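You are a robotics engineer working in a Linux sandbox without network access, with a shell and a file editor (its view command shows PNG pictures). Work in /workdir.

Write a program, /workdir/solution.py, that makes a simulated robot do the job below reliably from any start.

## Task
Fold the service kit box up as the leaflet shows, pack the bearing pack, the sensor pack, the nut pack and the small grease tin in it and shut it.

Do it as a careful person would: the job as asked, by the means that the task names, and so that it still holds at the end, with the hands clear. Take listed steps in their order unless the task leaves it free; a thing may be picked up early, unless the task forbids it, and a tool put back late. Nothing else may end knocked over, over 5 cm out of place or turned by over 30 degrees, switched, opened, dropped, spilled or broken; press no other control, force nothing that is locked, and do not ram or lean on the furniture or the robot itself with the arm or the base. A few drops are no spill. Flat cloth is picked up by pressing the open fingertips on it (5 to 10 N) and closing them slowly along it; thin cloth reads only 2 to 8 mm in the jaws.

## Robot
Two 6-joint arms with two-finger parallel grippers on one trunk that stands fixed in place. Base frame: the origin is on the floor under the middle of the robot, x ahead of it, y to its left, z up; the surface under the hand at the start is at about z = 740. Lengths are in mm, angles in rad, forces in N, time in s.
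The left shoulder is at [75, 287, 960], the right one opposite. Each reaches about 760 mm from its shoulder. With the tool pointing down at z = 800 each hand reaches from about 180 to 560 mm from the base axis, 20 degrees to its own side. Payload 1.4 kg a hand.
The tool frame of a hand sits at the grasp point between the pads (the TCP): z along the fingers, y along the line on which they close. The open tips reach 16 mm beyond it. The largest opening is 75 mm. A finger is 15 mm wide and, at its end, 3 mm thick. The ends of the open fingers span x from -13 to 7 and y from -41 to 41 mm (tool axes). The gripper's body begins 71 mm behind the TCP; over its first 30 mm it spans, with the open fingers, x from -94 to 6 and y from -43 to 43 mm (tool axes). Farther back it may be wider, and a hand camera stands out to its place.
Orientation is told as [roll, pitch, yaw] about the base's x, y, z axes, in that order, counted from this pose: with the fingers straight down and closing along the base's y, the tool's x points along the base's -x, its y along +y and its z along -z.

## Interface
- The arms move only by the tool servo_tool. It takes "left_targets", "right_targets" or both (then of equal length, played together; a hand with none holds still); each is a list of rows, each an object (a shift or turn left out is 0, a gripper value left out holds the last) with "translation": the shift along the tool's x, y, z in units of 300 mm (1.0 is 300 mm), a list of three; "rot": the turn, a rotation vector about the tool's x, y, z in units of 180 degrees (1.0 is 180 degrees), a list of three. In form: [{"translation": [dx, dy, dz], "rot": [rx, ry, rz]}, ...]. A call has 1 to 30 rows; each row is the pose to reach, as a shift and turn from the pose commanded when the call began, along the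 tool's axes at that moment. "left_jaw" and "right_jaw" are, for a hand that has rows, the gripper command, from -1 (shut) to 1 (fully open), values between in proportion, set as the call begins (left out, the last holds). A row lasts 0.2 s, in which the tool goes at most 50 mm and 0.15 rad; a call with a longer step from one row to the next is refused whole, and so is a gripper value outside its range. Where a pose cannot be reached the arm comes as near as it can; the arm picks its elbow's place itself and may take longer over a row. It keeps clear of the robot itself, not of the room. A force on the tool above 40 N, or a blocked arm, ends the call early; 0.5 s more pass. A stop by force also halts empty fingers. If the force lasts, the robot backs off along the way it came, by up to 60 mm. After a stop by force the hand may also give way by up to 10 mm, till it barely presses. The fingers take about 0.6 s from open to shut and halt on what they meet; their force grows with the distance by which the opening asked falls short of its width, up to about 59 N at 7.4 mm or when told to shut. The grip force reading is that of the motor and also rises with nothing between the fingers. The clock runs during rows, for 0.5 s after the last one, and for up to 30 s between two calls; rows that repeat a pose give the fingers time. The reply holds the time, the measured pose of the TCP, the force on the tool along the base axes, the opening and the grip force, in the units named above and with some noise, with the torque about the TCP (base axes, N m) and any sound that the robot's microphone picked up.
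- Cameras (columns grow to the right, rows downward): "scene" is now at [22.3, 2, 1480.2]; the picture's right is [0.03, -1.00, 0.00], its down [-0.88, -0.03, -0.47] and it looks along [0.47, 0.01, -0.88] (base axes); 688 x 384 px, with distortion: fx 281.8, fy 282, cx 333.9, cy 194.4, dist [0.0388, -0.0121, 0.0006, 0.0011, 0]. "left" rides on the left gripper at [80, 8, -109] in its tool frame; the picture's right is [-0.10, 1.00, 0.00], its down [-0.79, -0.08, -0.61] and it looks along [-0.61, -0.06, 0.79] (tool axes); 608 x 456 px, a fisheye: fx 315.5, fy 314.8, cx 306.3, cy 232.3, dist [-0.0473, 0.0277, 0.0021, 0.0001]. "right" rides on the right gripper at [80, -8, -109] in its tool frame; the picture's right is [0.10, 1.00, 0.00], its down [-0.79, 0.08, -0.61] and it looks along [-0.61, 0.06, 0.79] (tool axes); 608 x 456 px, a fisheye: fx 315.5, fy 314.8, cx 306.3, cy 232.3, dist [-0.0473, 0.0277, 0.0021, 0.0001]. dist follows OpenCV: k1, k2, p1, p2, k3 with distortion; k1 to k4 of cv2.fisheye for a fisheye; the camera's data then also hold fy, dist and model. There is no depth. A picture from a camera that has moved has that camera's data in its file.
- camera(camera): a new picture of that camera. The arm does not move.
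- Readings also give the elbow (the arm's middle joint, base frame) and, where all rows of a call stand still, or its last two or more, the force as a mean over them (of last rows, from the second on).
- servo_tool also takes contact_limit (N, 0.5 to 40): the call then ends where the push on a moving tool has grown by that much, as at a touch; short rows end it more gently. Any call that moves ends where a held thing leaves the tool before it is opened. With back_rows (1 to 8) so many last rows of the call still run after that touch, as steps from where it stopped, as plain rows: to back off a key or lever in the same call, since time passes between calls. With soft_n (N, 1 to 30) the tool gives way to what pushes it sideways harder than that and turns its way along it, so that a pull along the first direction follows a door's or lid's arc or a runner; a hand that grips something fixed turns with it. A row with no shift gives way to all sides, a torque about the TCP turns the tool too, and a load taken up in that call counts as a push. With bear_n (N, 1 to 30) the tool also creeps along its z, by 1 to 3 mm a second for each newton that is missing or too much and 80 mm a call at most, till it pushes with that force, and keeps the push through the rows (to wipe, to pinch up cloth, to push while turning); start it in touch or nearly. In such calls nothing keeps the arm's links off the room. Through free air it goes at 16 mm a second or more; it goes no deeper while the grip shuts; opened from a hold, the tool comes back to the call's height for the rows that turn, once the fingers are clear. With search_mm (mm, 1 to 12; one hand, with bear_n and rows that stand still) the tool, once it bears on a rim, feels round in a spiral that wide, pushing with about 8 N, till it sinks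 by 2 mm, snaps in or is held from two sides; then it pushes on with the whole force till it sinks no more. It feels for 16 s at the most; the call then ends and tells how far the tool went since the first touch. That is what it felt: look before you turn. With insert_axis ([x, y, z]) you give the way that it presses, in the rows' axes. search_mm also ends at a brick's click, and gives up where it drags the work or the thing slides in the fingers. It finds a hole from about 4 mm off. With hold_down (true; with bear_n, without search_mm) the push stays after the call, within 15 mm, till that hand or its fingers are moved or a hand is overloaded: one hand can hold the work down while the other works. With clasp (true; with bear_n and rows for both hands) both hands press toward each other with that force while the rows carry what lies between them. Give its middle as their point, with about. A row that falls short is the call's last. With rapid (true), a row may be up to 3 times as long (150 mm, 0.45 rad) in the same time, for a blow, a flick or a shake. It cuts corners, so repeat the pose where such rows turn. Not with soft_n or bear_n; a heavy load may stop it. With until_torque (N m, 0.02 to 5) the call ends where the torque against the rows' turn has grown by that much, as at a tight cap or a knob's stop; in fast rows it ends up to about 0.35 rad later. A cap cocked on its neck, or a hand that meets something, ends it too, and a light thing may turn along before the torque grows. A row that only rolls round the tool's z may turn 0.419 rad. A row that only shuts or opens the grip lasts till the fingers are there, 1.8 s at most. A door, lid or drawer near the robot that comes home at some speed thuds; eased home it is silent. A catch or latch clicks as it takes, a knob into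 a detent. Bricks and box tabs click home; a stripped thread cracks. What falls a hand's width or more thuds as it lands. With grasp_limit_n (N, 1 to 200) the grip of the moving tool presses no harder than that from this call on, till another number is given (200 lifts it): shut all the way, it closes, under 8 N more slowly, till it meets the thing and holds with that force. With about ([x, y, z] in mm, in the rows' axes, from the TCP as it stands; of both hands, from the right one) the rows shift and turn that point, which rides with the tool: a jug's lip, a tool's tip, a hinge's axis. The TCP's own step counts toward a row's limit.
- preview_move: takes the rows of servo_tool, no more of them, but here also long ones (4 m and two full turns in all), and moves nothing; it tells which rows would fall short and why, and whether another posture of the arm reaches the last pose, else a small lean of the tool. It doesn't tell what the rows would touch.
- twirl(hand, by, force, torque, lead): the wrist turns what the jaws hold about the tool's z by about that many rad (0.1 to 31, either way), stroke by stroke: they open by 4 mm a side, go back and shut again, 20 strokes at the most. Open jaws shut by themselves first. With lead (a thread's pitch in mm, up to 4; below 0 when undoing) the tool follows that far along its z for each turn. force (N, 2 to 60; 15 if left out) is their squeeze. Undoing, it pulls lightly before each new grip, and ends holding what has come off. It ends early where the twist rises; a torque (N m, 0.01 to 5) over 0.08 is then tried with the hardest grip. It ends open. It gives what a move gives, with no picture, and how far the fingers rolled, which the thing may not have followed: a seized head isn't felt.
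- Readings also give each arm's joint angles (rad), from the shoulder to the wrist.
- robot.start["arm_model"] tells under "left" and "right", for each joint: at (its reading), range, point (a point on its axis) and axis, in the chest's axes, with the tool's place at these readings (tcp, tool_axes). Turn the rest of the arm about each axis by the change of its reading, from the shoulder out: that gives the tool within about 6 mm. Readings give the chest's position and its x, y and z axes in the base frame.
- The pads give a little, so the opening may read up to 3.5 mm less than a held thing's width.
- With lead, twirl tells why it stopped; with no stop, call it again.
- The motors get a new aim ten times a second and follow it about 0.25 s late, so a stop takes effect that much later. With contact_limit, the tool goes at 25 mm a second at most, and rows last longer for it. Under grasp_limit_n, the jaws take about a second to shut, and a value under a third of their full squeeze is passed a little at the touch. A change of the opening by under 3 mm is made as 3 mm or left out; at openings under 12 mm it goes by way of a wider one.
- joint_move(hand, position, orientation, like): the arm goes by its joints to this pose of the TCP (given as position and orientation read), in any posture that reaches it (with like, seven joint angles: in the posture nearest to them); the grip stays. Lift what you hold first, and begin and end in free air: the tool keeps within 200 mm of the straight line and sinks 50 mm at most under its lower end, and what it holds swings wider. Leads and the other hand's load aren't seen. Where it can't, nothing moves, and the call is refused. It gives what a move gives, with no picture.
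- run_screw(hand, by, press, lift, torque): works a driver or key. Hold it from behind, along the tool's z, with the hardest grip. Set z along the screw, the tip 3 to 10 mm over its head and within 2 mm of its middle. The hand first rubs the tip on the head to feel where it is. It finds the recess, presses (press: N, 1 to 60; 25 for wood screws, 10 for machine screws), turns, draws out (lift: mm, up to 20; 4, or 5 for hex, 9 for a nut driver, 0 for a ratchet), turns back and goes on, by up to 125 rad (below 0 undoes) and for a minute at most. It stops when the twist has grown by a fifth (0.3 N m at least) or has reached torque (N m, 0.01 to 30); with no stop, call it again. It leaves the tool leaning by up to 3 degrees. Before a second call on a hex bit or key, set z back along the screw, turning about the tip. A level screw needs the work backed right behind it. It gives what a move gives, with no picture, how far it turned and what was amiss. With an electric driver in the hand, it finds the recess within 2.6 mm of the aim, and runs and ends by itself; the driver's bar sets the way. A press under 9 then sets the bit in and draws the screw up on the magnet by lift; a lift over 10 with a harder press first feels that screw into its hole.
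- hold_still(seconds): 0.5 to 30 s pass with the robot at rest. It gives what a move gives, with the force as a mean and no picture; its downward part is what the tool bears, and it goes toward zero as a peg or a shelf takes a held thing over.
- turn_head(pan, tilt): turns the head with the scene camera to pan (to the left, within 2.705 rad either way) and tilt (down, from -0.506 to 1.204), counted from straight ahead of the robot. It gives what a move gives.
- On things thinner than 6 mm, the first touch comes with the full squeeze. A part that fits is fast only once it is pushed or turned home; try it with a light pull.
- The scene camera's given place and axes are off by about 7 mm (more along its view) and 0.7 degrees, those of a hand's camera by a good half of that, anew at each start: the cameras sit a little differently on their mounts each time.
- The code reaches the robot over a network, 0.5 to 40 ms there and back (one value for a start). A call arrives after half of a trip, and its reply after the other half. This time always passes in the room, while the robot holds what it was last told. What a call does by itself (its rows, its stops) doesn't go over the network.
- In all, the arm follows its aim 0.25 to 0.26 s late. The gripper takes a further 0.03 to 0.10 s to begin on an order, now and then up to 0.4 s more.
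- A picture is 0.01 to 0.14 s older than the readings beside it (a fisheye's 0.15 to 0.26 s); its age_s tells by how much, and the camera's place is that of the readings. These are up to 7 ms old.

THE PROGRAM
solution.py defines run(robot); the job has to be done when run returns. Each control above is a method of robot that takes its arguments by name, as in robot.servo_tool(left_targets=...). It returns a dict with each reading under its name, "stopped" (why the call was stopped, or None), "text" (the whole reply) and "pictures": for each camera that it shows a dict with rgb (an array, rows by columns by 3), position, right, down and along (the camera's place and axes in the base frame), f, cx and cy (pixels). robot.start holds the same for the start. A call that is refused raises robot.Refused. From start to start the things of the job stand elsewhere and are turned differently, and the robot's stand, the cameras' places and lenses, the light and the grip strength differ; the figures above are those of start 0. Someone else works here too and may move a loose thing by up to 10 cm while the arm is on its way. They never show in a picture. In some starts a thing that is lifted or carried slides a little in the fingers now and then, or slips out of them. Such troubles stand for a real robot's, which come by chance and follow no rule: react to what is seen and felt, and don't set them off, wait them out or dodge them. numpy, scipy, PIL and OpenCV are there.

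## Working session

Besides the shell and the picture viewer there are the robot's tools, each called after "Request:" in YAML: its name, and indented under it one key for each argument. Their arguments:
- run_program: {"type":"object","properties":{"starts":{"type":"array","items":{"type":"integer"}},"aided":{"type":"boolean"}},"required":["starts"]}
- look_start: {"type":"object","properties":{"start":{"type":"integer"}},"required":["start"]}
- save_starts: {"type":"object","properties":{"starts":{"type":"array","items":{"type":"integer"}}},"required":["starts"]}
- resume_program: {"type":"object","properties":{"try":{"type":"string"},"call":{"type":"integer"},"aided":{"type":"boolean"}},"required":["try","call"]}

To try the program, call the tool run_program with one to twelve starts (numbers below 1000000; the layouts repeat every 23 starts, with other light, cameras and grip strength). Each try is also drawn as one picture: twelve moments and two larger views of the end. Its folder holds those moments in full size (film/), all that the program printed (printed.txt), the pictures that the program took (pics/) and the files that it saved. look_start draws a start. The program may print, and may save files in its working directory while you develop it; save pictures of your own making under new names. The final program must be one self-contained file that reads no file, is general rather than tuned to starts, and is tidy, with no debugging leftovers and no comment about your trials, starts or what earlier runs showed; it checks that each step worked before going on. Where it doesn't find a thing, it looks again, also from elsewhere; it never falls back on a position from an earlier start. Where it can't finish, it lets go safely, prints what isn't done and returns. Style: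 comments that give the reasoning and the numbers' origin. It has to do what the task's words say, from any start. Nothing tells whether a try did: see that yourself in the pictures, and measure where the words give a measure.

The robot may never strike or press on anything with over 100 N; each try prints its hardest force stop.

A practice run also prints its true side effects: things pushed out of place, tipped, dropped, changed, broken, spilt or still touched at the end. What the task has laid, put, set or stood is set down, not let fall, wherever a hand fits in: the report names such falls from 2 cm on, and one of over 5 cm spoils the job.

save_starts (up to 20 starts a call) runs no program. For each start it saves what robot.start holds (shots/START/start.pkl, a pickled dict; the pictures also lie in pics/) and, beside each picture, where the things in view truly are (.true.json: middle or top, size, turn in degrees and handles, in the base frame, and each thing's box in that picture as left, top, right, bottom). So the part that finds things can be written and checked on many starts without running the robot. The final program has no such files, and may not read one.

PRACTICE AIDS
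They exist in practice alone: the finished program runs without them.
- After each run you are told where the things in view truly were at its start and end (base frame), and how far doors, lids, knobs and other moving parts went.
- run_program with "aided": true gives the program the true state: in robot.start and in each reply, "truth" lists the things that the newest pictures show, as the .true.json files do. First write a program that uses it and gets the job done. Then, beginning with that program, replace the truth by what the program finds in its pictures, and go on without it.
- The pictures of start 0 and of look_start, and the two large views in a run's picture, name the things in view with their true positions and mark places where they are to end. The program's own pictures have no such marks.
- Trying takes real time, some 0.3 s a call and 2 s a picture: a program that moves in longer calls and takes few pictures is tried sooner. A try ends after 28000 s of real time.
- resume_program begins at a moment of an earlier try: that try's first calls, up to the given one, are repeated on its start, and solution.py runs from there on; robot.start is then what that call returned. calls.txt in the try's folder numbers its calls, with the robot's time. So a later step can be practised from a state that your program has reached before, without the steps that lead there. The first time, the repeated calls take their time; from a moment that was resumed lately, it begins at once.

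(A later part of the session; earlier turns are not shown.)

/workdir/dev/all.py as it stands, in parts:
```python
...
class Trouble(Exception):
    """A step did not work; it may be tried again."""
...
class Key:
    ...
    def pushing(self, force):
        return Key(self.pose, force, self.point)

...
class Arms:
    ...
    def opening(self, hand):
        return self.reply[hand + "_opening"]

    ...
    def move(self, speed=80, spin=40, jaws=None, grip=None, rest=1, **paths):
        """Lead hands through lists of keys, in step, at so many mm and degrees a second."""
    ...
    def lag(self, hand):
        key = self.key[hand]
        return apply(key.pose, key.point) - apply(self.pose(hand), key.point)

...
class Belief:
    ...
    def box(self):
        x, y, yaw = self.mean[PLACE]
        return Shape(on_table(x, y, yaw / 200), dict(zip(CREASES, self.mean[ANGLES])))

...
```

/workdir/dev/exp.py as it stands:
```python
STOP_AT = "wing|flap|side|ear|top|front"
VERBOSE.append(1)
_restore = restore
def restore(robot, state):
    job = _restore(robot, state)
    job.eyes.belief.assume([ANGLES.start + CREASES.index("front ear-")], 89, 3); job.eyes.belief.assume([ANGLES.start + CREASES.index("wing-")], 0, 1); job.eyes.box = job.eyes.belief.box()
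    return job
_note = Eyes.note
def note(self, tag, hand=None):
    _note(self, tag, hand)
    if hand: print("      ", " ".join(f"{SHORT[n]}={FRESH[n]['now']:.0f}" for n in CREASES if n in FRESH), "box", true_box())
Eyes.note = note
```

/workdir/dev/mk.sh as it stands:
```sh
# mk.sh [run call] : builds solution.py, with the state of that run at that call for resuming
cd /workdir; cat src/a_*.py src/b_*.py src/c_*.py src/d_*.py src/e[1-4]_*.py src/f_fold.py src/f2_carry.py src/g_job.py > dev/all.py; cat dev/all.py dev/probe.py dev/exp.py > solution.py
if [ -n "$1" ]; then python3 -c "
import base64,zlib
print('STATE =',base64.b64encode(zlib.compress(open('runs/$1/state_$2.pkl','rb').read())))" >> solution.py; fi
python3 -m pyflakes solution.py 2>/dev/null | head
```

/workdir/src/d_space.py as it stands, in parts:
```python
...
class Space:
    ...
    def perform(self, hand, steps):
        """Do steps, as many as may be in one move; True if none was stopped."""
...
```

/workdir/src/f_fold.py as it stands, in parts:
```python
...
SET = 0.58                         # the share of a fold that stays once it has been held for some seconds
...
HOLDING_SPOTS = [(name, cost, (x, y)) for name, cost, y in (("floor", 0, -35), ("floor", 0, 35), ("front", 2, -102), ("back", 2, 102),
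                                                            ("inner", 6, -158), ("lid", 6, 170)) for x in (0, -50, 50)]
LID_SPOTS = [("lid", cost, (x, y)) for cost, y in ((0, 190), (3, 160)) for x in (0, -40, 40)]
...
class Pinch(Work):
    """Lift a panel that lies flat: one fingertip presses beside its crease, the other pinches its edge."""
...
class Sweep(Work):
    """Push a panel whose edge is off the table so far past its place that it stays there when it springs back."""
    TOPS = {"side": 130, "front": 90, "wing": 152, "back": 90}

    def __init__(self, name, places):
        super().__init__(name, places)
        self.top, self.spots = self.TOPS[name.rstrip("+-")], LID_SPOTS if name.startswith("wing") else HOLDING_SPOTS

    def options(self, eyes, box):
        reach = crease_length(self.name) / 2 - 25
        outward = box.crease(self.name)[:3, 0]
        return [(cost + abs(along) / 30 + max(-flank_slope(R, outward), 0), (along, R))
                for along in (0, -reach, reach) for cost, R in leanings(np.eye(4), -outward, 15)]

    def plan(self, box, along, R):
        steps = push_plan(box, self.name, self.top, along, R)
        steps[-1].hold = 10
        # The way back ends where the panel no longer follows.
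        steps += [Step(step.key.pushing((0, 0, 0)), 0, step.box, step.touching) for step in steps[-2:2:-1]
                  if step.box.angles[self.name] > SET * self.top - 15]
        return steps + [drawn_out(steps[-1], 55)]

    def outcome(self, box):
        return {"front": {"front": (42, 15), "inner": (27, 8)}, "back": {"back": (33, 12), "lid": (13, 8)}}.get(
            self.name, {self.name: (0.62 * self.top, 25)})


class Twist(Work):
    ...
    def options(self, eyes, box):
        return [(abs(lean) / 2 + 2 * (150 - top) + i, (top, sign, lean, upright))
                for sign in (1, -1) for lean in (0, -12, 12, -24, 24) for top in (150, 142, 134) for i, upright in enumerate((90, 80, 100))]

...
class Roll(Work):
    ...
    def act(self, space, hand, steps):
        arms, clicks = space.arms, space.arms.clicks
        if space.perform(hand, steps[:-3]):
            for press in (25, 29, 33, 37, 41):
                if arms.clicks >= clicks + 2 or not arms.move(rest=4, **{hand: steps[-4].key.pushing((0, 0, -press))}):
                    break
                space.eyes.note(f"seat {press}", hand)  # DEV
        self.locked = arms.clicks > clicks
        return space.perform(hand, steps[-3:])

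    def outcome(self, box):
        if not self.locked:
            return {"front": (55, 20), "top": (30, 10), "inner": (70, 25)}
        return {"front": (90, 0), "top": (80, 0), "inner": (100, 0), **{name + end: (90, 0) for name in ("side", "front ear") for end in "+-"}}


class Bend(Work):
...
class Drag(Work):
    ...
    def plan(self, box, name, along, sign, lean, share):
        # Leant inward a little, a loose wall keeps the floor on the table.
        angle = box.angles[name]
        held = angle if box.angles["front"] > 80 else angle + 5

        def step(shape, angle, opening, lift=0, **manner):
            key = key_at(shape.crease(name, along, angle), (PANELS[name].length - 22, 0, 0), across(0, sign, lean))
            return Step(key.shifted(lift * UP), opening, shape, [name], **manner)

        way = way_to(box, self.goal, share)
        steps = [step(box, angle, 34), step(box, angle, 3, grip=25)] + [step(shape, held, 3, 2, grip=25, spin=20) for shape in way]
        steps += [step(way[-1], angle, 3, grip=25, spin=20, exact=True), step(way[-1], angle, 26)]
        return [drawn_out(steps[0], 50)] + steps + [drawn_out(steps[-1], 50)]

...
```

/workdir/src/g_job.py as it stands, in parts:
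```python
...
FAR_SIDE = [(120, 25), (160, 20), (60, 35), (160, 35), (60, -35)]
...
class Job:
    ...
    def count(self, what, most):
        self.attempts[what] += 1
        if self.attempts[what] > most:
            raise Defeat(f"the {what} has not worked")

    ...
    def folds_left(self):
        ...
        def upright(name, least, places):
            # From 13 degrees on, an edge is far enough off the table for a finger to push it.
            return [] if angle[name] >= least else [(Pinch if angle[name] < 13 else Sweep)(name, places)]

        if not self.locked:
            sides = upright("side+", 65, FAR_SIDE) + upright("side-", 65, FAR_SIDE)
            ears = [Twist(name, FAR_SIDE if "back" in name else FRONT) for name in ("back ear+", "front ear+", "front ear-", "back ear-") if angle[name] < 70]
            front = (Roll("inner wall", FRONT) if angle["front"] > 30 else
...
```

```bash
cd /workdir; python3 - <<'E'
def sub(f,a,b,n=1):
    s=open(f).read(); assert s.count(a)>=1,(f,a); open(f,'w').write(s.replace(a,b) if n==0 else s.replace(a,b,n))
F='src/f_fold.py'
sub(F,'''TOPS = {"side": 130, "front": 90, "wing": 152, "back": 90}

    def __init__(self, name, places):
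        super().__init__(name, places)
        self.top, self.spots = self.TOPS[name.rstrip("+-")], LID_SPOTS if name.startswith("wing") else HOLDING_SPOTS
''','''TOPS = {"side": 150, "front": 90, "wing": 152, "back": 90}

    def __init__(self, name, places, farther=0):
        super().__init__(name, places)
        self.top, self.spots = self.TOPS[name.rstrip("+-")] + farther, LID_SPOTS if name.startswith("wing") else HOLDING_SPOTS
''')
sub(F,'(0.62 * self.top, 25)','(SET * self.top, 25)')
sub(F,'for i, upright in enumerate((90, 80, 100))]','for i, upright in enumerate((89, 80))]')
sub(F,'held = angle if box.angles["front"] > 80 else angle + 5','held = np.clip(90, angle, angle + 5)')
sub(F,'''        arms, clicks = space.arms, space.arms.clicks
        if space.perform(hand, steps[:-3]):
            for press in (25, 29, 33, 37, 41):
                if arms.clicks >= clicks + 2 or not arms.move(rest=4, **{hand: steps[-4].key.pushing((0, 0, -press))}):
                    break
                space.eyes.note(f"seat {press}", hand)  # DEV
''','''        arms, clicks = space.arms, space.arms.clicks
        space.perform(hand, steps[:8])
        for step in steps[8:13]:
            space.perform(hand, [step])
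            space.eyes.note("roll", hand)  # DEV
            if arms.lag(hand)[2] < -20:
                raise Trouble("the inner wall has jammed")
        if not 6 < arms.opening(hand) < 17:
            raise Trouble("the two walls are not between the fingers")
        if space.perform(hand, steps[13:-3]):
            for press in (25, 29, 33, 37, 41):
                if arms.clicks >= clicks + 2 or arms.opening(hand) < 5 or not arms.move(rest=4, **{hand: steps[-4].key.pushing((0, 0, -press))}):
                    break
                space.eyes.note(f"seat {press}", hand)  # DEV
''')
G='src/g_job.py'
sub(G,'''            return [] if angle[name] >= least else [(Pinch if angle[name] < 13 else Sweep)(name, places)]

        if not self.locked:
            sides = upright("side+", 65, FAR_SIDE) + upright("side-", 65, FAR_SIDE)
''','''            if angle[name] < 13:
                return [Pinch(name, places)]
            return [] if angle[name] >= least else [Sweep(name, places, 14 * (angle[name] > 55))]

        if not self.locked:
            # The ears of a side that leans out by 15 degrees stand so high that the inner wall jams on them.
            sides = [work for end in "+-" if max(angle["front ear" + end], angle["back ear" + end]) < 30
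                     for work in upright("side" + end, 81, FAR_SIDE)]
''')
E
echo "STOP_AT = None" > dev/exp.py; sh dev/mk.sh; cat dev/off.py dev/map.py
```

```text
"""Offline job from a snapshot."""
import pickle,time,sys
exec(open('/workdir/dev/all.py').read()+open('/workdir/dev/probe.py').read())
class Rb: n=0;t0=0
def load(run,call): return restore(Rb(),pickle.load(open(f'/workdir/runs/{run}/state_{call}.pkl','rb')))
def part(i):
    n=2*len(FINGER);H=len(hand_balls('left',0))
    return 'finger' if i<n else 'body' if i<n+24 else 'motor' if i<n+28 else 'stalk' if i<H-1 else 'camera' if i<H else 'wrist' if i<H+5 else 'forearm' if i<H+15 else 'upper'
def nearest(A,B):
    d=np.linalg.norm(A[:,None,:3]-B[:,:3],axis=2)-A[:,3,None]-B[:,3];i,j=np.unravel_index(d.argmin(),d.shape);return f'{d.min():.0f} {part(i)}/{part(j)}'
"""Plan-only feasibility of each folding step over box poses."""
import sys,time,json,numpy as np
VERBOSE=[];exec(open('/workdir/dev/all.py').read())
ERR=ARM_MEAN
class E:
    from_edge=to_leaflet=np.full(MAP.shape[:2],999.);items={}
    def errors(s,h): return ERR
    other_gaps=Eyes.other_gaps
class A:
    def joints_for(s,h,p): return motor_angles(h,p,ERR)
OPS=[('ps-',Pinch('side-'),{}),('ss-',Sweep('side-',0),{'side-':20}),('ps+',Pinch('side+'),{'side-':80}),('ss+',Sweep('side+',0),{'side+':20}),
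('b+',Twist('back ear+'),{'side+':80}),('b-',Twist('back ear-'),{'back ear+':85}),
('f-',Twist('front ear-'),{'back ear-':85}),('f+',Twist('front ear+'),{'front ear-':85}),
('pt',Pinch('top'),{'front ear+':85}),('sf',Sweep('front',0),{'inner':23,'top':3}),
('roll',Roll('x'),{'front':42,'inner':27}),
('pw-',Pinch('wing-'),{'front':90,'top':80,'inner':100,'side-':90,'side+':90,'front ear-':90,'front ear+':90}),('sw-',Sweep('wing-',0),{'wing-':20}),
('pf',Pinch('flap'),{'wing-':95}),('pw+',Pinch('wing+'),{'flap':21}),('sw+',Sweep('wing+',0),{'wing+':20}),
('sb',Sweep('back',0),{'wing+':95}),('ff',Bend('flap'),{'back':33,'lid':13}),
('shut',Shut('lid'),{'back':24,'lid':12,'flap':67})]
def job():
    j=Job.__new__(Job);j.eyes=E();j.space=Space(A(),j.eyes);return j
def test(p,only=None):
    j=job();ang=dict.fromkeys(CREASES,0.);o=[];t=time.time()
    for n,w,st in OPS:
        ang.update(st)
        if only and n not in only: continue
        c=j.assign(w,Shape(on_table(p[0],p[1],np.radians(p[2])),ang),-15)
        o.append('--' if c is None else f'{c[1][0]}{c[0]:.0f}')
    return f'{str(p):16}'+''.join(f'{x:>5}' for x in o)+f' {time.time()-t:.0f}s'
if __name__=='__main__':
    from multiprocessing import Pool
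    P=eval(sys.argv[1]);only=sys.argv[2].split(',') if len(sys.argv)>2 else None
    print(' '*16+''.join(f'{o[0]:>5}' for o in OPS if not only or o[0] in only))
    with Pool(2) as pool:
        for r in pool.imap(partial(test,only=only),P): print(r,flush=True)
```

```bash
cd /workdir; export OMP_NUM_THREADS=1 OPENBLAS_NUM_THREADS=1; sed -i "s/('ss-',Sweep('side-',0),{'side-':20})/('ss-',Sweep('side-',0,14),{'side-':70})/; s/('ss+',Sweep('side+',0),{'side+':20})/('ss+',Sweep('side+',0,0),{'side+':20})/" dev/map.py; python3 dev/map.py "[(405,120,25),(405,160,20),(426,206,10),(415,151,14),(485,268,32),(405,60,35)]" ss-,ss+
```

```text
                  ss-  ss+
(405, 120, 25)    l29  l30 12s
(405, 160, 20)    l29  l28 12s
(426, 206, 10)    l31  l18 9s
(415, 151, 14)    l31  l25 9s
(485, 268, 32)    l30  l10 10s
(405, 60, 35)     l30  l35 10s
```

Request:
run_program:
  starts: [12,20,1]
  aided: true

```text
start 12: the program ran to its end; ended at 990 s after 387 calls; force stops 0; side effects: none; picture: runs/066_start12/film.png
truly, at the start (base frame, mm): service kit box middle [426.0, 207.0, 741.0], turned 10.0 degrees; bearing pack middle [314.0, -142.0, 749.0], turned -99.0 degrees; service kit box inside top [426.0, 208.0, 743.0], turned 10.0 degrees; sensor pack middle [428.0, -252.0, 749.0], turned -5.0 degrees; nut pack middle [494.0, -110.0, 749.0], turned 72.0 degrees; small grease tin middle [303.0, -262.0, 749.0], turned 134.0 degrees; service kit box left front ear middle [329.0, 85.0, 741.0], turned to -0.0 degrees (shut 90.0, open 0.0); service kit box left side middle [311.0, 186.0, 741.0], turned to 0.0 degrees (shut 90.0, open 0.0); service kit box front wall middle [444.0, 106.0, 741.0], turned to -0.0 degrees (shut 90.0,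 open 0.0); service kit box wall top middle [449.0, 77.0, 741.0], turned to -0.0 degrees (shut 90.0, open 0.0); service kit box inner wall middle [454.0, 49.0, 741.0], turned to -0.0 degrees (shut 90.0, open 0.0); service kit box left back ear middle [293.0, 286.0, 741.0], turned to 0.0 degrees (shut 90.0, open 0.0); service kit box back wall middle [408.0, 307.0, 741.0], turned to -0.0 degrees (shut 90.0, open 0.0); service kit box left lid wing middle [285.0, 387.0, 741.0], turned to 0.0 degrees (shut 90.0, open 0.0); service kit box right front ear middle [559.0, 126.0, 741.0], turned to -0.0 degrees (shut 90.0, open 0.0); service kit box right side middle [541.0, 227.0, 741.0], turned to 0.0 degrees (shut 90.0, open 0.0)
truly, at the end (base frame, mm): service kit box middle [396.0, 25.0, 742.0], turned -9.0 degrees; bearing pack middle [373.0, -233.0, 749.0], turned 0.0 degrees; service kit box inside top [396.0, 27.0, 743.0], turned -9.0 degrees; sensor pack middle [428.0, -252.0, 749.0], turned -5.0 degrees; small grease tin middle [303.0, -262.0, 749.0], turned 134.0 degrees; service kit box back wall middle [413.0, 126.0, 742.0], turned to -0.0 degrees (shut 90.0, open 0.0); service kit box left back ear middle [343.0, 110.0, 770.0], turned to 86.8 degrees (shut 90.0, open 0.0); service kit box lid middle [428.0, 222.0, 741.0], turned to 0.0 degrees (shut 90.0, open 0.0); service kit box right back ear middle [474.0, 88.0, 771.0], turned to 86.7 degrees (shut 90.0, open 0.0); service kit box inner wall middle [372.0, -124.0, 764.0], turned to 43.5 degrees (shut 90.0, open 0.0); service kit box left lid wing middle [323.0, 242.0, 742.0], turned to 0.1 degrees (shut 90.0, open 0.0); service kit box wall top middle [375.0, -104.0, 746.0], turned to -0.6 degrees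 (shut 90.0, open 0.0); service kit box left front ear middle [320.0, -38.0, 770.0], turned to 87.3 degrees (shut 90.0, open 0.0); service kit box front wall middle [380.0, -76.0, 743.0], turned to 4.3 degrees (shut 90.0, open 0.0); service kit box right front ear middle [450.0, -59.0, 771.0], turned to 86.3 degrees (shut 90.0, open 0.0); service kit box left side middle [303.0, 40.0, 767.0], turned to 84.5 degrees (shut 90.0, open 0.0)
truly, parts that move: service kit box left front ear turns from 90 (shut) to 0 (open) degrees: -0 at the start, -15.8 to 149.6 on the way, 87.3 at the end; service kit box left side turns from 90 (shut) to 0 (open) degrees: 0 at the start, 0 to 143.5 on the way, 84.5 at the end; service kit box front wall turns from 90 (shut) to 0 (open) degrees: -0 at the start, -0.5 to 19.8 on the way, 4.3 at the end; service kit box wall top turns from 90 (shut) to 0 (open) degrees: -0 at the start, -1.2 to 14.7 on the way, -0.6 at the end; service kit box inner wall turns from 90 (shut) to 0 (open) degrees: -0 at the start, -0.6 to 81.5 on the way, 43.5 at the end; service kit box left back ear turns from 90 (shut) to 0 (open) degrees: 0 at the start, -16.1 to 149.7 on the way, 86.8 at the end; service kit box back wall turns from 90 (shut) to 0 (open) degrees: -0 at the start, -1.1 to 6.3 on the way, -0 at the end; service kit box left lid wing turns from 90 (shut) to 0 (open) degrees: 0 at the start, 0 to 0.1 on the way, 0.1 at the end
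5/67 d[-0.1 -1.1  0.3] e[9 -3 -1] i=25?(19)
  #58 s 730s 133/141 e[9 -3 -1] i=23(19)
-- advance call 260 730s real 841s box [404.8  21.9  -9.5]
== sweep of the front: right 38 [0, [0.1, 0.2, -1.0]] (0, 102) call 260
  #61 l 780s 108/114 d[-0.8 -1.7  0.1] e[10 -1 -0] f=8?(2) i=26?(38)
  #62 r 780s 165/185 d[ 0.4  1.9 -0.8] e[10 -2 -1] f=9(2) i=27(38)
-- advance call 282 780s real 887s box [406.2  22.8  -9.5]
== sweep of the front: right 38 [0, [0.1, 0.2, -1.0]] (0, 102) call 282
  #63 l 784s 147/159 d[ 0.3 -0.2  0.2] e[10 -2 -0] i=29(38)
  #64 r 790s 69/81 d[-0.4  0.   0.4] e[10 -2 -0] i=30(38)
  #65 l 822s 89/94 d[ 0.4  0.1 -0. ] e[10 -2 -1] f=8?(3) i=29?(40)
  #66 r 822s 97/113 d[-0.4  0.1 -0.3] e[10 -2 -0] f=7(3) i=29(40)
-- advance call 303 822s real 927s box [406.   22.7  -9.5]
== sweep of the front: right 38 [0, [0.1, 0.2, -1.0]] (0, 102) call 303
  #67 l 826s 146/159 d[ 0.2  0.2 -0. ] e[10 -2 -0] i=29(40)
  #68 r 832s 62/74 d[-0.2 -0.1  0.2] e[10 -2 -0] i=30(40)
  #69 l 864s 90/95 d[-0.1 -0.1  0.1] e[10 -2 -0] f=11?(3) i=23?(42)
  #70 r 864s 95/112 d[ 0.2  0.1 -0.1] e[10 -2 -1] f=10(3) i=29(42)
-- advance call 324 864s real 971s box [405.9  22.6  -9.5]
== sweep of the front: right 38 [0, [0.1, 0.2, -1.0]] (0, 102) call 324
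  #71 l 868s 145/157 d[-0.2  0.1 -0.1] e[10 -2 -1] i=29(42)
  #72 r 874s 64/76 d[-0.3 -0.3  0.1] e[10 -2 -0] i=31(42)
  #73 l 906s 90/95 d[0.2 0.1 0. ] e[10 -2 -1] f=11?(4) i=26?(43)
  #74 r 906s 91/112 d[-0.2  0.1  0. ] e[10 -2 -0] f=13(4) i=27(43)
-- advance call 345 906s real 1016s box [406.   22.5  -9.5]
== sweep of the front: right 38 [0, [0.1, 0.2, -1.0]] (0, 102) call 345
  #75 l 910s 145/157 d[-0.3  0.   0. ] e[10 -2 -1] f=10(4) i=28(43)
  #76 r 916s 62/72 d[-0.3 -0.2  0.1] e[10 -2 -0] i=29(43)
  #77 l 948s 89/94 d[ 0.3  0.2 -0.1] e[10 -3 -0] f=11?(4) i=29?(43)
  #78 r 948s 100/112 d[-0.1 -0.1  0.1] e[10 -3 -1] f=12(4) i=33(43)
-- advance call 366 948s real 1055s box [405.9  22.5  -9.5]
== sweep of the front: right 38 [0, [0.1, 0.2, -1.0]] (0, 102) call 366
  #79 l 952s 147/157 d[-0.2  0.1  0. ] e[10 -2 -0] i=34(43)
  #80 r 957s 73/80 d[0.1 0.2 0.2] e[10 -3 -0] i=35(43)
  #81 l 990s 91/97 d[ 0.9 -0.6  0.2] e[9 -2 -0] f=11?(4) i=29?(44)
  #82 r 990s 102/111 d[-0.   0.3 -0. ] e[9 -2 -0] f=12(4) i=32(44)
-- advance call 387 990s real 1096s box [405.4  23.   -9.5]
== sweep of the front: right 38 [0, [0.1, 0.2, -1.0]] (0, 102) call 387
FAILED Defeat('the sweep of the front has not worked') 
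end call 387 990s real 1098s cpu 157s

start 20: the program ran to its end; ended at 563 s after 221 calls; force stops 0; side effects: none; picture: runs/066_start20/film.png
truly, at the start (base frame, mm): service kit box middle [485.0, 268.0, 741.0], turned 32.0 degrees; bearing pack middle [404.0, -221.0, 749.0], turned 30.0 degrees; service kit box inside top [484.0, 269.0, 743.0], turned 32.0 degrees; sensor pack middle [617.0, -125.0, 749.0], turned 88.0 degrees; nut pack middle [374.0, 8.0, 749.0], turned 128.0 degrees; small grease tin middle [528.0, -126.0, 749.0], turned 60.0 degrees; service kit box left side middle [385.0, 206.0, 741.0], turned to 0.0 degrees (shut 90.0, open 0.0); service kit box left back ear middle [332.0, 293.0, 741.0], turned to 0.0 degrees (shut 90.0, open 0.0); service kit box left front ear middle [440.0, 119.0, 741.0], turned to -0.0 degrees (shut 90.0, open 0.0); service kit box back wall middle [431.0, 355.0, 741.0], turned to -0.0 degrees (shut 90.0, open 0.0); service kit box front wall middle [539.0, 181.0, 741.0], turned to -0.0 degrees (shut 90.0, open 0.0); service kit box left lid wing middle [288.0, 384.0, 741.0], turned to 0.0 degrees (shut 90.0, open 0.0); service kit box wall top middle [554.0, 157.0, 741.0], turned to -0.0 degrees (shut 90.0, open 0.0); service kit box inner wall middle [569.0, 132.0, 741.0], turned to -0.0 degrees (shut 90.0, open 0.0); service kit box lid middle [380.0, 437.0, 741.0], turned to -0.0 degrees (shut 90.0, open 0.0); service kit box right side middle [584.0, 330.0, 741.0], turned to -0.0 degrees (shut 90.0, open 0.0)
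truly, at the end (base frame, mm): service kit box middle [396.0, 18.0, 742.0], turned -10.0 degrees; bearing pack middle [404.0, -221.0, 749.0], turned 30.0 degrees; service kit box inside top [396.0, 20.0, 743.0], turned -10.0 degrees; sensor pack middle [617.0, -125.0, 749.0], turned 88.0 degrees; nut pack middle [493.0, -301.0, 749.0], turned 90.0 degrees; small grease tin middle [512.0, -202.0, 749.0], turned 53.0 degrees; service kit box right front ear middle [448.0, -67.0, 771.0], turned to 87.0 degrees (shut 90.0, open 0.0); service kit box lid middle [431.0, 214.0, 741.0], turned to 1.1 degrees (shut 90.0, open 0.0); service kit box front wall middle [378.0, -83.0, 742.0], turned to 0.7 degrees (shut 90.0, open 0.0); service kit box left lid wing middle [326.0, 236.0, 742.0], turned to 0.0 degrees (shut 90.0, open 0.0); service kit box wall top middle [373.0, -111.0, 742.0], turned to 0.3 degrees (shut 90.0, open 0.0); service kit box back wall middle [414.0, 119.0, 742.0], turned to -1.4 degrees (shut 90.0, open 0.0); service kit box right side middle [489.0, 1.0, 767.0], turned to 82.5 degrees (shut 90.0, open 0.0); service kit box lid flap middle [447.0, 305.0, 742.0], turned to 0.0 degrees (shut 90.0, open 0.0); service kit box left front ear middle [319.0, -44.0, 770.0], turned to 88.1 degrees (shut 90.0, open 0.0); service kit box inner wall middle [368.0, -139.0, 742.0], turned to 0.6 degrees (shut 90.0, open 0.0)
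truly, parts that move: service kit box left side turns from 90 (shut) to 0 (open) degrees: 0 at the start, 0 to 141.2 on the way, 84.3 at the end; service kit box left back ear turns from 90 (shut) to 0 (open) degrees: 0 at the start, -10.9 to 149.9 on the way, 87.7 at the end; service kit box left front ear turns from 90 (shut) to 0 (open) degrees: -0 at the start, -10.6 to 150.1 on the way, 88.1 at the end; service kit box back wall turns from 90 (shut) to 0 (open) degrees: -0 at the start, -4 to 1.1 on the way, -1.4 at the end; service kit box front wall turns from 90 (shut) to 0 (open) degrees: -0 at the start, -4.6 to 0.9 on the way, 0.7 at the end; service kit box left lid wing turns from 90 (shut) to 0 (open) degrees: 0 at the start, 0 to 0 on the way, 0 at the end; service kit box wall top turns from 90 (shut) to 0 (open) degrees: -0 at the start, -0.3 to 1.5 on the way, 0.3 at the end; service kit box inner wall turns from 90 (shut) to 0 (open) degrees: -0 at the start, -0 to 2.7 on the way, 0.6 at the end
 301s call 117 be-=150 | l [-71.8  38.2  21.5] want [-70.6  36.3  23.4] F [-0.3 -0.1 -0.1] w 2.2 50.2
  #27 r 310s 83/90 d[-0.7  1.3 -0.4] e[9 2 0] l=-0?(0) fe-=-2?(-1) be-=86?(88) w-=0?
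  #28 l 310s 151/158 d[ 2.8 -3.   1.1] e[8 3 0] l=-0(0) fe-=-0(-1) be-=88(88) w-=-2?
  #29 s 310s 163/169 e[8 3 0] w-=-2
-- advance call 125 310s real 346s box [494.2 268.6  32. ]
== twist of the back ear+: left 24 [150, 1, -12, 89] (-50, -158) call 125
held 357s call 134 f=-4 s+=89 be+=150 | l [66.6 23.8 21.3] want [67.1 30.2 23.4] F [-1.7 -0.3 -1.7] w 2.2 50.9
  #32 r 366s 98/116 d[5.8 3.8 0.1] e[7 2 -0] be+=86?(87)
  #33 l 366s 107/109 d[-1.4  0.4  0.9] e[7 2 -0] be+=86(87)
-- advance call 141 366s real 419s box [493.3 267.7  31.6]
-- carry call 141 366s real 434s box [493.3 267.7  31.6]
== carry small grease tin: right z [ 0.2 -0.1 -1. ] [ 537.1 -125.1] -> [ 520. -200.  740.] call 141
grasp 392s call 146  | r [-172.4 -358.     3.5] want [-172.3 -358.4    3.6] F [-0.9 -0.   1.8] w 42.1 11.7
-- carry call 156 403s real 459s box [493.4 266.6  31.8]
== carry nut pack: right z [ 0.  0. -1.] [383.3   8.7] -> [ 500. -300.  740.] call 156
grasp 420s call 164  | r [-233.3 -159.5    2.2] want [-232.5 -158.7    2. ] F [0.4 1.4 2.4] w 39.4 10.6
== drag of the box: left 45 ['side-', 0, -1, 0, 1] None call 174
  #38 l 438s 50/62 d[ 1.1 -1.6 -0.5] e[6 0 0] f=-1?(-1)
  #39 l 456s 65/76 d[ 2.   4.8 -1. ] e[7 -1 0] f=2?(-0)
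  #40 s 456s 28/40 LOST e[7 -1 0] f=2?(-0)
  #41 s 464s 213/232 e[8 0 0] f=-1
-- advance call 189 464s real 515s box [403.9  18.4  -9.7]
== twist of the front ear-: left 32 [150, -1, 0, 89] (50, -158) call 189
  #42 r 473s 86/97 d[ 1.9 -3.3  0.7] e[8 1 0] l=-1?
  #43 l 482s 41/55 d[-1.7 -0.1  1.4] e[8 1 0] l=-1
held 506s call 198 s-=88 fe-=150 | l [-67.2 -38.7  23. ] want [-70.6 -36.3  23.4] F [ 0.4 -2.1  0.5] w 2.2 43.8
  #44 r 515s 79/100 d[ 0.   1.8 -0.5] e[9 -1 0] l=-1? fe-=90?(88)
  #45 l 515s 116/137 d[ 2.1  1.8 -0.7] e[8 -1 0] l=0 fe-=89(88)
-- advance call 205 515s real 580s box [404.3  16.9  -9.9]
== twist of the front ear+: right 20 [150, 1, -12, 89] (0, 170) call 205
held 554s call 214 b=-4 s+=88 fe+=150 | r [ 60.6 -19.6  23.3] want [ 67.1 -30.2  23.4] F [-2.2  0.5 -2.3] w 2.2 51.0
  #48 l 563s 108/117 d[ 9.9 -0.7 -0.1] e[8 -0 0] fe+=84?(87)
  #49 r 563s 79/87 d[ 2.1 -1.2 -0.6] e[7 0 0] fe+=87(87)
-- advance call 221 563s real 638s box [403.4  18.2  -9.6]
FAILED Defeat('the arms have no way to do the pinch of the top') 
end call 221 563s real 645s cpu 89s

start 1: the program ran to its end; ended at 836 s after 339 calls; force stops 0; side effects: none; picture: runs/066_start1/film.png
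truly, at the start (base frame, mm): service kit box middle [389.0, 69.0, 741.0], turned -3.0 degrees; bearing pack middle [422.0, -259.0, 749.0], turned 171.0 degrees; service kit box inside top [389.0, 71.0, 743.0], turned -3.0 degrees; sensor pack middle [522.0, -142.0, 749.0], turned 13.0 degrees; nut pack middle [259.0, -225.0, 749.0], turned 166.0 degrees; small grease tin middle [281.0, -153.0, 749.0], turned -7.0 degrees; service kit box left side middle [272.0, 75.0, 741.0], turned to 0.0 degrees (shut 90.0, open 0.0); service kit box left front ear middle [267.0, -28.0, 741.0], turned to -0.0 degrees (shut 90.0, open 0.0); service kit box left back ear middle [277.0, 176.0, 741.0], turned to 0.0 degrees (shut 90.0, open 0.0); service kit box front wall middle [384.0, -33.0, 741.0], turned to -0.0 degrees (shut 90.0, open 0.0); service kit box wall top middle [383.0, -62.0, 741.0], turned to -0.0 degrees (shut 90.0, open 0.0); service kit box back wall middle [394.0, 171.0, 741.0], turned to -0.0 degrees (shut 90.0, open 0.0); service kit box inner wall middle [382.0, -90.0, 741.0], turned to -0.0 degrees (shut 90.0, open 0.0); service kit box left lid wing middle [292.0, 276.0, 741.0], turned to 0.0 degrees (shut 90.0, open 0.0); service kit box right side middle [506.0, 64.0, 741.0], turned to 0.0 degrees (shut 90.0, open 0.0); service kit box right front ear middle [501.0, -39.0, 741.0], turned to -0.0 degrees (shut 90.0, open 0.0)
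truly, at the end (base frame, mm): service kit box middle [405.0, 53.0, 742.0], turned -12.0 degrees; bearing pack middle [422.0, -259.0, 749.0], turned 171.0 degrees; service kit box inside top [406.0, 55.0, 743.0], turned -12.0 degrees; sensor pack middle [519.0, -196.0, 749.0], turned 90.0 degrees; nut pack middle [259.0, -225.0, 749.0], turned 166.0 degrees; small grease tin middle [281.0, -153.0, 749.0], turned -7.0 degrees; service kit box wall top middle [379.0, -75.0, 742.0], turned to 0.1 degrees (shut 90.0, open 0.0); service kit box inner wall middle [373.0, -103.0, 742.0], turned to 0.1 degrees (shut 90.0, open 0.0); service kit box front wall middle [384.0, -47.0, 741.0], turned to 0.2 degrees (shut 90.0, open 0.0); service kit box left front ear middle [324.0, -6.0, 772.0], turned to 87.5 degrees (shut 90.0, open 0.0); service kit box left back ear middle [317.0, 171.0, 765.0], turned to -29.8 degrees (shut 90.0, open 0.0); service kit box left side middle [311.0, 73.0, 767.0], turned to 79.1 degrees (shut 90.0, open 0.0); service kit box back wall middle [426.0, 153.0, 742.0], turned to -0.4 degrees (shut 90.0, open 0.0); service kit box right front ear middle [479.0, -67.0, 766.0], turned to -0.8 degrees (shut 90.0, open 0.0); service kit box right back ear middle [487.0, 113.0, 772.0], turned to 86.8 degrees (shut 90.0, open 0.0); service kit box lid middle [445.0, 248.0, 742.0], turned to -0.0 degrees (shut 90.0, open 0.0)
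truly, parts that move: service kit box left side turns from 90 (shut) to 0 (open) degrees: 0 at the start, 0 to 159.9 on the way, 79.1 at the end; service kit box left front ear turns from 90 (shut) to 0 (open) degrees: -0 at the start, -69.2 to 149.7 on the way, 87.5 at the end; service kit box left back ear turns from 90 (shut) to 0 (open) degrees: 0 at the start, -69.5 to 0 on the way, -29.8 at the end; service kit box front wall turns from 90 (shut) to 0 (open) degrees: -0 at the start, -0 to 2.5 on the way, 0.2 at the end; service kit box wall top turns from 90 (shut) to 0 (open) degrees: -0 at the start, -0.1 to 0.1 on the way, 0.1 at the end; service kit box back wall turns from 90 (shut) to 0 (open) degrees: -0 at the start, -1.5 to -0 on the way, -0.4 at the end; service kit box inner wall turns from 90 (shut) to 0 (open) degrees: -0 at the start, -0 to 0.2 on the way, 0.1 at the end; service kit box left lid wing turns from 90 (shut) to 0 (open) degrees: 0 at the start, 0 to 0 on the way, 0 at the end
57 r 625s 138/170 d[ 1.3 -0.3  0.1] e[-2 -1 -0] be-=20(-30)
  #58 l 632s 75/92 d[-0.4  0.3  0.2] e[-2 -1 -0] be-=20(-30)
held 655s call 268 be-=-30 | l [-70.6  36.5  23.1] want [-70.6  36.3  23.4] F [ 0.3  0.2 -0.1] w 0.0 23.7
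  #59 r 664s 128/162 d[-0.9  1.4  0.2] e[-0 -3 -0] be-=8?(-30)
  #60 l 664s 147/163 d[ 1.6 -0.6  0.1] e[-1 -2 -0] be-=1(-30)
-- advance call 275 664s real 724s box [404.4  50.5 -12.3]
== twist of the back ear-: left 32 [150, -1, 0, 89] (0, -102) call 275
  #61 r 667s 131/160 d[1.  0.6 0. ] e[-1 -3 -0] be-=1(-30)
  #62 l 675s 72/76 d[ 0.6 -1.9 -0.2] e[-2 -2 -0] be-=-4?(-30)
held 699s call 284 be-=-30 | l [-71.2  37.3  23.2] want [-70.6  36.3  23.4] F [-0.4  0.4 -1. ] w 0.0 14.7
  #63 r 708s 125/154 d[-0.8 -0.2  0.1] e[-1 -2 -0] be-=8?(-30)
  #64 l 708s 156/171 d[1.2 0.7 0.5] e[-1 -2 -0] be-=4(-30)
-- advance call 291 708s real 767s box [403.7  50.9 -12.3]
== twist of the back ear-: left 32 [150, -1, 0, 89] (0, -102) call 291
  #65 r 710s 125/160 d[ 0.  -0.3 -0. ] e[-1 -2 -0] be-=3(-30)
  #66 l 718s 72/76 d[ 1.  -1.  -0.4] e[-2 -2 -0] be-=8?(-30)
held 741s call 300 be-=-30 | l [-70.4  36.7  23.7] want [-70.6  36.3  23.4] F [ 0.4 -0.6 -1.5] w 0.0 25.3
  #67 r 750s 130/160 d[ 0.7 -0.2 -0.1] e[-2 -1 -0] be-=8?(-30)
  #68 l 750s 149/161 d[-0.3  0.   0.2] e[-2 -1 -0] be-=4(-30)
-- advance call 307 750s real 808s box [402.8  51.7 -12.2]
== twist of the back ear-: left 32 [150, -1, 0, 89] (0, -102) call 307
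  #69 r 753s 133/166 d[-0.6  0.6  0. ] e[-2 -2 -0] be-=4(-30)
  #70 l 761s 73/76 d[-0.2 -0.3 -0.1] e[-2 -2 -0] be-=10?(-30)
held 784s call 316 be-=-30 | l [-70.3  36.3  22.8] want [-70.6  36.3  23.4] F [0.5 0.  0. ] w 0.0 33.8
  #71 r 793s 128/161 d[0.1 0.  0.1] e[-2 -2 -0] be-=8?(-30)
  #72 l 793s 161/173 d[0.7 0.4 0.2] e[-2 -2 -0] be-=4(-30)
-- advance call 323 793s real 848s box [403.1  51.3 -12.2]
== twist of the back ear-: left 32 [150, -1, 0, 89] (0, -102) call 323
  #73 r 796s 129/163 d[-0.1 -0.2  0. ] e[-2 -2 -0] be-=4(-30)
  #74 l 804s 68/69 d[ 0.  -0.2 -0.1] e[-2 -1 -0] be-=7?(-30)
held 827s call 332 be-=-30 | l [-70.   37.1  23.5] want [-70.6  36.3  23.4] F [ 1.6 -0.8 -0.7] w 0.0 0.1
  #75 r 836s 127/156 d[ 0.4  0.2 -0.1] e[-2 -2 -0] be-=9?(-30)
  #76 l 836s 151/166 d[-0.7 -0.5  0.1] e[-2 -2 -0] be-=4(-30)
-- advance call 339 836s real 887s box [402.8  51.5 -12.2]
== twist of the back ear-: left 32 [150, -1, 0, 89] (0, -102) call 339
FAILED Defeat('the twist of the back ear- has not worked') 
end call 339 836s real 888s cpu 92s
```

```bash
cd /workdir; for s in 1 12 20; do echo == $s; grep -A4 "sweep of the side" runs/066_start$s/printed.txt | grep -v "^--" | cut -c1-170; done; grep -h "s[+-]=" runs/04[0-3]_start1/printed.txt | cut -c1-100 | tail -12
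```

```text
== 1
== sweep of the side-: left -2 [-48, [-0.3, 0.0, -1.0]] (50, -102) call 27
  #12 r 137s 121/131 d[-0.7 -0.3 -0.5] e[-3 -5 -1] s-=15?(13)
  #13 l 137s 78/84 d[ 0.2 -1.3 -0.5] e[-3 -4 -1] s-=16(13)
== sweep of the side-: left 0 [-48, [-0.3, 0.0, -1.0]] (50, -102) call 53
  #16 r 189s 122/131 d[ 0.2 -0.3 -0.2] e[-4 -5 -0] s-=15?(14)
  #17 l 189s 84/87 d[-0.2 -1.   0.2] e[-4 -4 -0] s-=12(14)
== pinch of the side-: left 13 [-43, -1, 0, 28] None call 78
== sweep of the side-: left 1 [-48, [-0.1, -0.2, -1.0]] (0, -102) call 90
  #23 r 284s 129/143 d[-1.2  1.5 -0.1] e[-4 -6 -1] s-=83?(84)
  #24 l 284s 81/93 d[ 0.4 -0.5  0.2] e[-4 -5 -1] s-=82(84)
== sweep of the side-: left 30 [0, [0.3, 0.0, -1.0]] (-50, -158) call 154
  #34 r 418s 91/106 d[ 0.4 -0.1 -0.5] e[-2 -2 -1] s-=41?(94) fe-=0(-33) be-=-0(-34)
  #35 l 418s 60/63 d[ 2.4  0.8 -0.5] e[-4 -2 -0] f=-0?(-0) s-=93(94) fe-=0(-33) be-=0(-34)
  #36 s 418s 25/27 e[-4 -2 -0] f=-1(-0) fe-=0(-33) be-=0(-34)
== sweep of the side+: left 29 [48, [-0.0, -0.5, -0.9]] (0, -102) call 176
  #37 r 432s 96/119 d[ 0.7 -1.4  1.5] e[-4 -2 -0] fe-=-2(-33) be-=0(-34)
  #38 l 439s 69/71 d[1.7 1.9 0.7] e[-5 -3 -0] fe-=-2(-33)
  #39 r 473s 19/21 d[ 1.3 -0.8 -0. ] e[-4 -2 -1] f=-1?(-0) s+=85?(83) fe-=-0?(-33)
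  #40 l 473s 109/117 d[ 1.  -1.7 -0.7] e[-4 -2 -0] f=2(-0) s+=81(83) fe-=-1(-33) be-=-3?
== 12
== sweep of the side-: left 33 [48, [0.1, 0.2, -1.0]] (50, -158) call 39
  #15 r 172s 51/54 d[ 0.5  1.1 -0. ] e[10 -5 -0] l=-1? s-=83?(85)
  #16 l 172s 82/86 d[ 2.4 -0.4 -0.5] e[8 -4 -0] l=-1 s-=83(85)
== sweep of the side+: left 10 [48, [0.1, -0.2, -1.0]] (0, -102) call 63
  #19 r 232s 28/38 d[-2.   1.6  0. ] e[11 -5 -0] s+=83?(81)
  #20 l 232s 62/65 d[ 1.  -1.7 -0.2] e[10 -4 -0] s+=82(81)
== twist of the back ear-: left 32 [150, -1, 0, 89] (0, -102) call 88
== 20
== sweep of the side-: left 37 [0, [0.1, 0.2, -1.0]] (-50, -158) call 27
  #12 r 120s 103/118 d[-0.1  1.9 -0.1] e[9 -1 0] s-=82?(84)
  #13 l 120s 97/103 d[ 3.2 -1.6 -1.4] e[7 -1 0] s-=87(84)
== pinch of the side+: left 13 [43, 1, -15, 38] None call 51
== sweep of the side+: left 10 [0, [0.3, 0.0, -1.0]] (-50, -158) call 63
  #19 r 210s 50/58 d[0.9 0.4 0.1] e[8 2 -0] s+=56?(81)
  #20 l 210s 80/81 d[-0.5 -1.3 -0.7] e[7 3 -0] s+=79(81)
== sweep of the side+: left 17 [48, [0.1, -0.2, -1.0]] (-50, -158) call 87
  #23 r 253s 46/55 d[-0.5  0.4 -0. ] e[9 2 0] s+=50?(82)
  #24 l 253s 89/96 d[-0.7 -0.5 -0.3] e[9 2 0] s+=82(82)
== twist of the back ear-: left 25 [150, -1, 12, 89] (-50, -158) call 108
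F20 [] t=483 box [394.0, 68.0, 741.0] -1.0 0 | s-=86 s+=86 fe-=90 fe+=90 be-=88 be+=87 f=90 t=16 i=1
F30 [] t=485 box [394.0, 68.0, 741.0] -1.0 0 | s-=86 s+=86 fe-=90 fe+=90 be-=88 be+=87 f=90 t=16 i=1
d t=489 box [394.0, 68.0, 742.0] -1.0 0 | s-=86 s+=86 fe-=90 fe+=90 be-=88 be+=87 f=90 t=17 i=127 | 
e t=491 box [394.0, 68.0, 742.0] -1.0 0 | s-=86 s+=86 fe-=90 fe+=90 be-=88 be+=87 f=90 t=18 i=128 | 
level 460s 394,69,-1,0| s-=80 s+=79 fe-=91 fe+=91 be-=88 be+=87 f=90 t=12 i=63 | r [  1.5 -36.9  68.
roll 8 [] 462s 394,69,-1,0| s-=80 s+=80 fe-=89 fe+=89 be-=88 be+=87 f=86 t=10 i=93 | r [  0.  -43.4 
roll 9 [] 464s 394,69,-1,0| s-=83 s+=83 fe-=90 fe+=90 be-=88 be+=87 f=90 t=14 i=111 | r [ -1.8 -48.8
roll 10 [] 465s 394,69,-1,0| s-=84 s+=84 fe-=90 fe+=90 be-=88 be+=87 f=90 t=22 i=116 | r [ -1.2 -51.
roll 11 [] 467s 394,69,-1,0| s-=86 s+=86 fe-=90 fe+=90 be-=88 be+=87 f=90 t=39 i=120 | r [ -0.  -57.
roll 12 [] 469s 394,69,-1,0| s-=88 s+=88 fe-=90 fe+=90 be-=88 be+=87 f=91 t=56 i=123 | r [  0.1 -65.
waited 475s 394,69,-1,0| s-=88 s+=88 fe-=90 fe+=90 be-=88 be+=87 f=91 t=57 i=122 | r [  0.1 -65.4  2
look 480s 394,69,-1,0| s-=81 s+=81 fe-=88 fe+=84 be-=88 be+=87 f=52 t=31 i=72
```

```bash
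cd /workdir; grep -E "^(==|--|held|[a-z].*:)" runs/066_start1/printed.txt | cut -c1-150 | head -32; echo; grep -E "^(==|held)" runs/066_start12/printed.txt | cut -c1-150 | head -24
```

```text
-- advance call 15 34s real 25s box [384.7  65.  357. ]
== pinch of the side-: left -21 [-43, -1, 15, 28] None call 15
held 64s call 23 s-=31 | l [-87.4  42.3  -0.5] want [-86.5  43.2   1.5] F [-2.8 -0.2 25.8] w 48.3 9.2
-- advance call 27 69s real 64s box [385.6  65.1 356.8]
== sweep of the side-: left -2 [-48, [-0.3, 0.0, -1.0]] (50, -102) call 27
-- advance call 53 137s real 139s box [391.8  67.7 354.4]
== sweep of the side-: left 0 [-48, [-0.3, 0.0, -1.0]] (50, -102) call 53
-- advance call 78 189s real 204s box [395.5  69.5 352.6]
== pinch of the side-: left 13 [-43, -1, 0, 28] None call 78
held 216s call 86 s-=46 | l [-88.4  43.4   1.7] want [-86.5  43.2   1.5] F [-2.   1.1 19.5] w 46.6 9.8
-- advance call 90 220s real 239s box [395.2  69.8 352.5]
== sweep of the side-: left 1 [-48, [-0.1, -0.2, -1.0]] (0, -102) call 90
-- advance call 115 284s real 307s box [396.3  68.6 352.3]
-- carry call 115 284s real 310s box [396.3  68.6 352.3]
== carry sensor pack: right z [ 0.  0. -1.] [ 514.9 -145.6] -> [ 520. -200.  740.] call 115
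== drag of the box: left 45 ['side-', 0, -1, 0, 1] None call 131
-- advance call 142 328s real 353s box [404.6 157.7  34.8]
== pinch of the side+: left 21 [43, 1, -15, 38] None call 142
held 358s call 150 s+=43 | l [79.  52.4 -5.9] want [86.5 43.2  1.5] F [ 1.   0.4 25.1] w 49.0 6.3
-- advance call 154 362s real 387s box [404.8 156.5  34.9]
== sweep of the side-: left 30 [0, [0.3, 0.0, -1.0]] (-50, -158) call 154
-- advance call 176 418s real 453s box [405.1 156.9  34.8]
== sweep of the side+: left 29 [48, [-0.0, -0.5, -0.9]] (0, -102) call 176
-- advance call 202 473s real 511s box [404.1 156.6  34.9]
== twist of the front ear-: right 31 [150, -1, 0, 80] (50, 170) call 202
held 515s call 211 s-=80 fe-=150 be-=-34 | r [-72.3 -32.   27.2] want [-74.3 -36.3  26.4] F [ 0.6  1.8 -0.7] w 2.2 36.7
-- advance call 218 524s real 573s box [404.2 156.4  34.9]
== twist of the back ear+: left 23 [150, 1, -12, 80] (-50, -102) call 218
held 559s call 227 be+=150 | l [69.6 30.6 25. ] want [70.8 30.2 27. ] F [0.  0.4 0.5] w 2.2 36.5
-- advance call 234 568s real 627s box [404.5 155.6  34.9]
== drag of the box: left 45 ['side-', 0, -1, 0, 1] None call 234
-- advance call 246 596s real 656s box [404.2  52.9 -12.1]

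== pinch of the side+: left 19 [43, -1, 0, 38] None call 15
held 63s call 23 s+=41 | l [80.2 44.3 -5.9] want [86.5 43.2  1.5] F [ 2.4  0.7 23.4] w 47.5 9.3
== pinch of the side-: left 19 [-43, -1, 0, 33] None call 27
held 108s call 35 s-=36 | l [-88.   44.4   2. ] want [-86.5  43.2   1.5] F [-2.4  0.1 27.2] w 47.5 12.2
== sweep of the side-: left 33 [48, [0.1, 0.2, -1.0]] (50, -158) call 39
== sweep of the side+: left 10 [48, [0.1, -0.2, -1.0]] (0, -102) call 63
== twist of the back ear-: left 32 [150, -1, 0, 89] (0, -102) call 88
held 280s call 97 s-=88 be-=150 | l [-71.6  37.6  23.6] want [-70.6  36.3  23.4] F [ 0.6  1.  -0.5] w 2.2 49.8
== twist of the back ear+: left 24 [150, 1, -12, 89] (0, -102) call 104
held 340s call 113 s+=89 be+=150 | l [68.3 33.4 23.6] want [67.1 30.2 23.4] F [-0.9  1.  -0.3] w 2.2 51.9
== twist of the front ear-: left 23 [150, -1, -12, 89] (50, -158) call 120
held 402s call 129 fe-=150 | l [-69.2 -33.9  23.3] want [-70.6 -36.3  23.4] F [ 0.9 -0.2 -1.6] w 2.2 48.7
== carry bearing pack: right z [ 0.   0.3 -1. ] [ 318.4 -144.7] -> [ 380. -240.  740.] call 136
== carry nut pack: right z [ 0.  -0.3 -1. ] [ 497.3 -113.3] -> [ 520. -200.  740.] call 154
== drag of the box: left 45 ['side-', 0, -1, 0, 1] None call 172
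== twist of the front ear+: right 18 [150, 1, -12, 89] (0, 102) call 184
held 529s call 193 s+=89 fe+=150 | r [ 67.2 -29.7  23.4] want [ 67.1 -30.2  23.4] F [-1.3 -1.2 -0.4] w 2.2 52.3
== pinch of the top: right -14 [0, -1, -15, 23] None call 200
held 573s call 208 t=15 i=15 | r [  -5.6 -120.3    2.6] want [  -0.  -122.5    1.6] F [-0.5 -4.9 28.2] w 55.1 7.3
== pinch of the top: right -14 [0, -1, -15, 23] None call 212
held 612s call 220 t=14 i=15 | r [  -5.1 -121.7    2.1] want [   0.  -122.5    1.6] F [-1.  -4.5 26.7] w 52.9 9.5
== pinch of the top: right -14 [0, -1, -15, 23] None call 224
held 651s call 232 t=14 i=15 | r [  -5.2 -121.3    2.5] want [   0.  -122.5    1.6] F [-1.  -6.  28.4] w 52.9 9.0
== pinch of the top: right -7 [0, -1, -15, 28] None call 236
```

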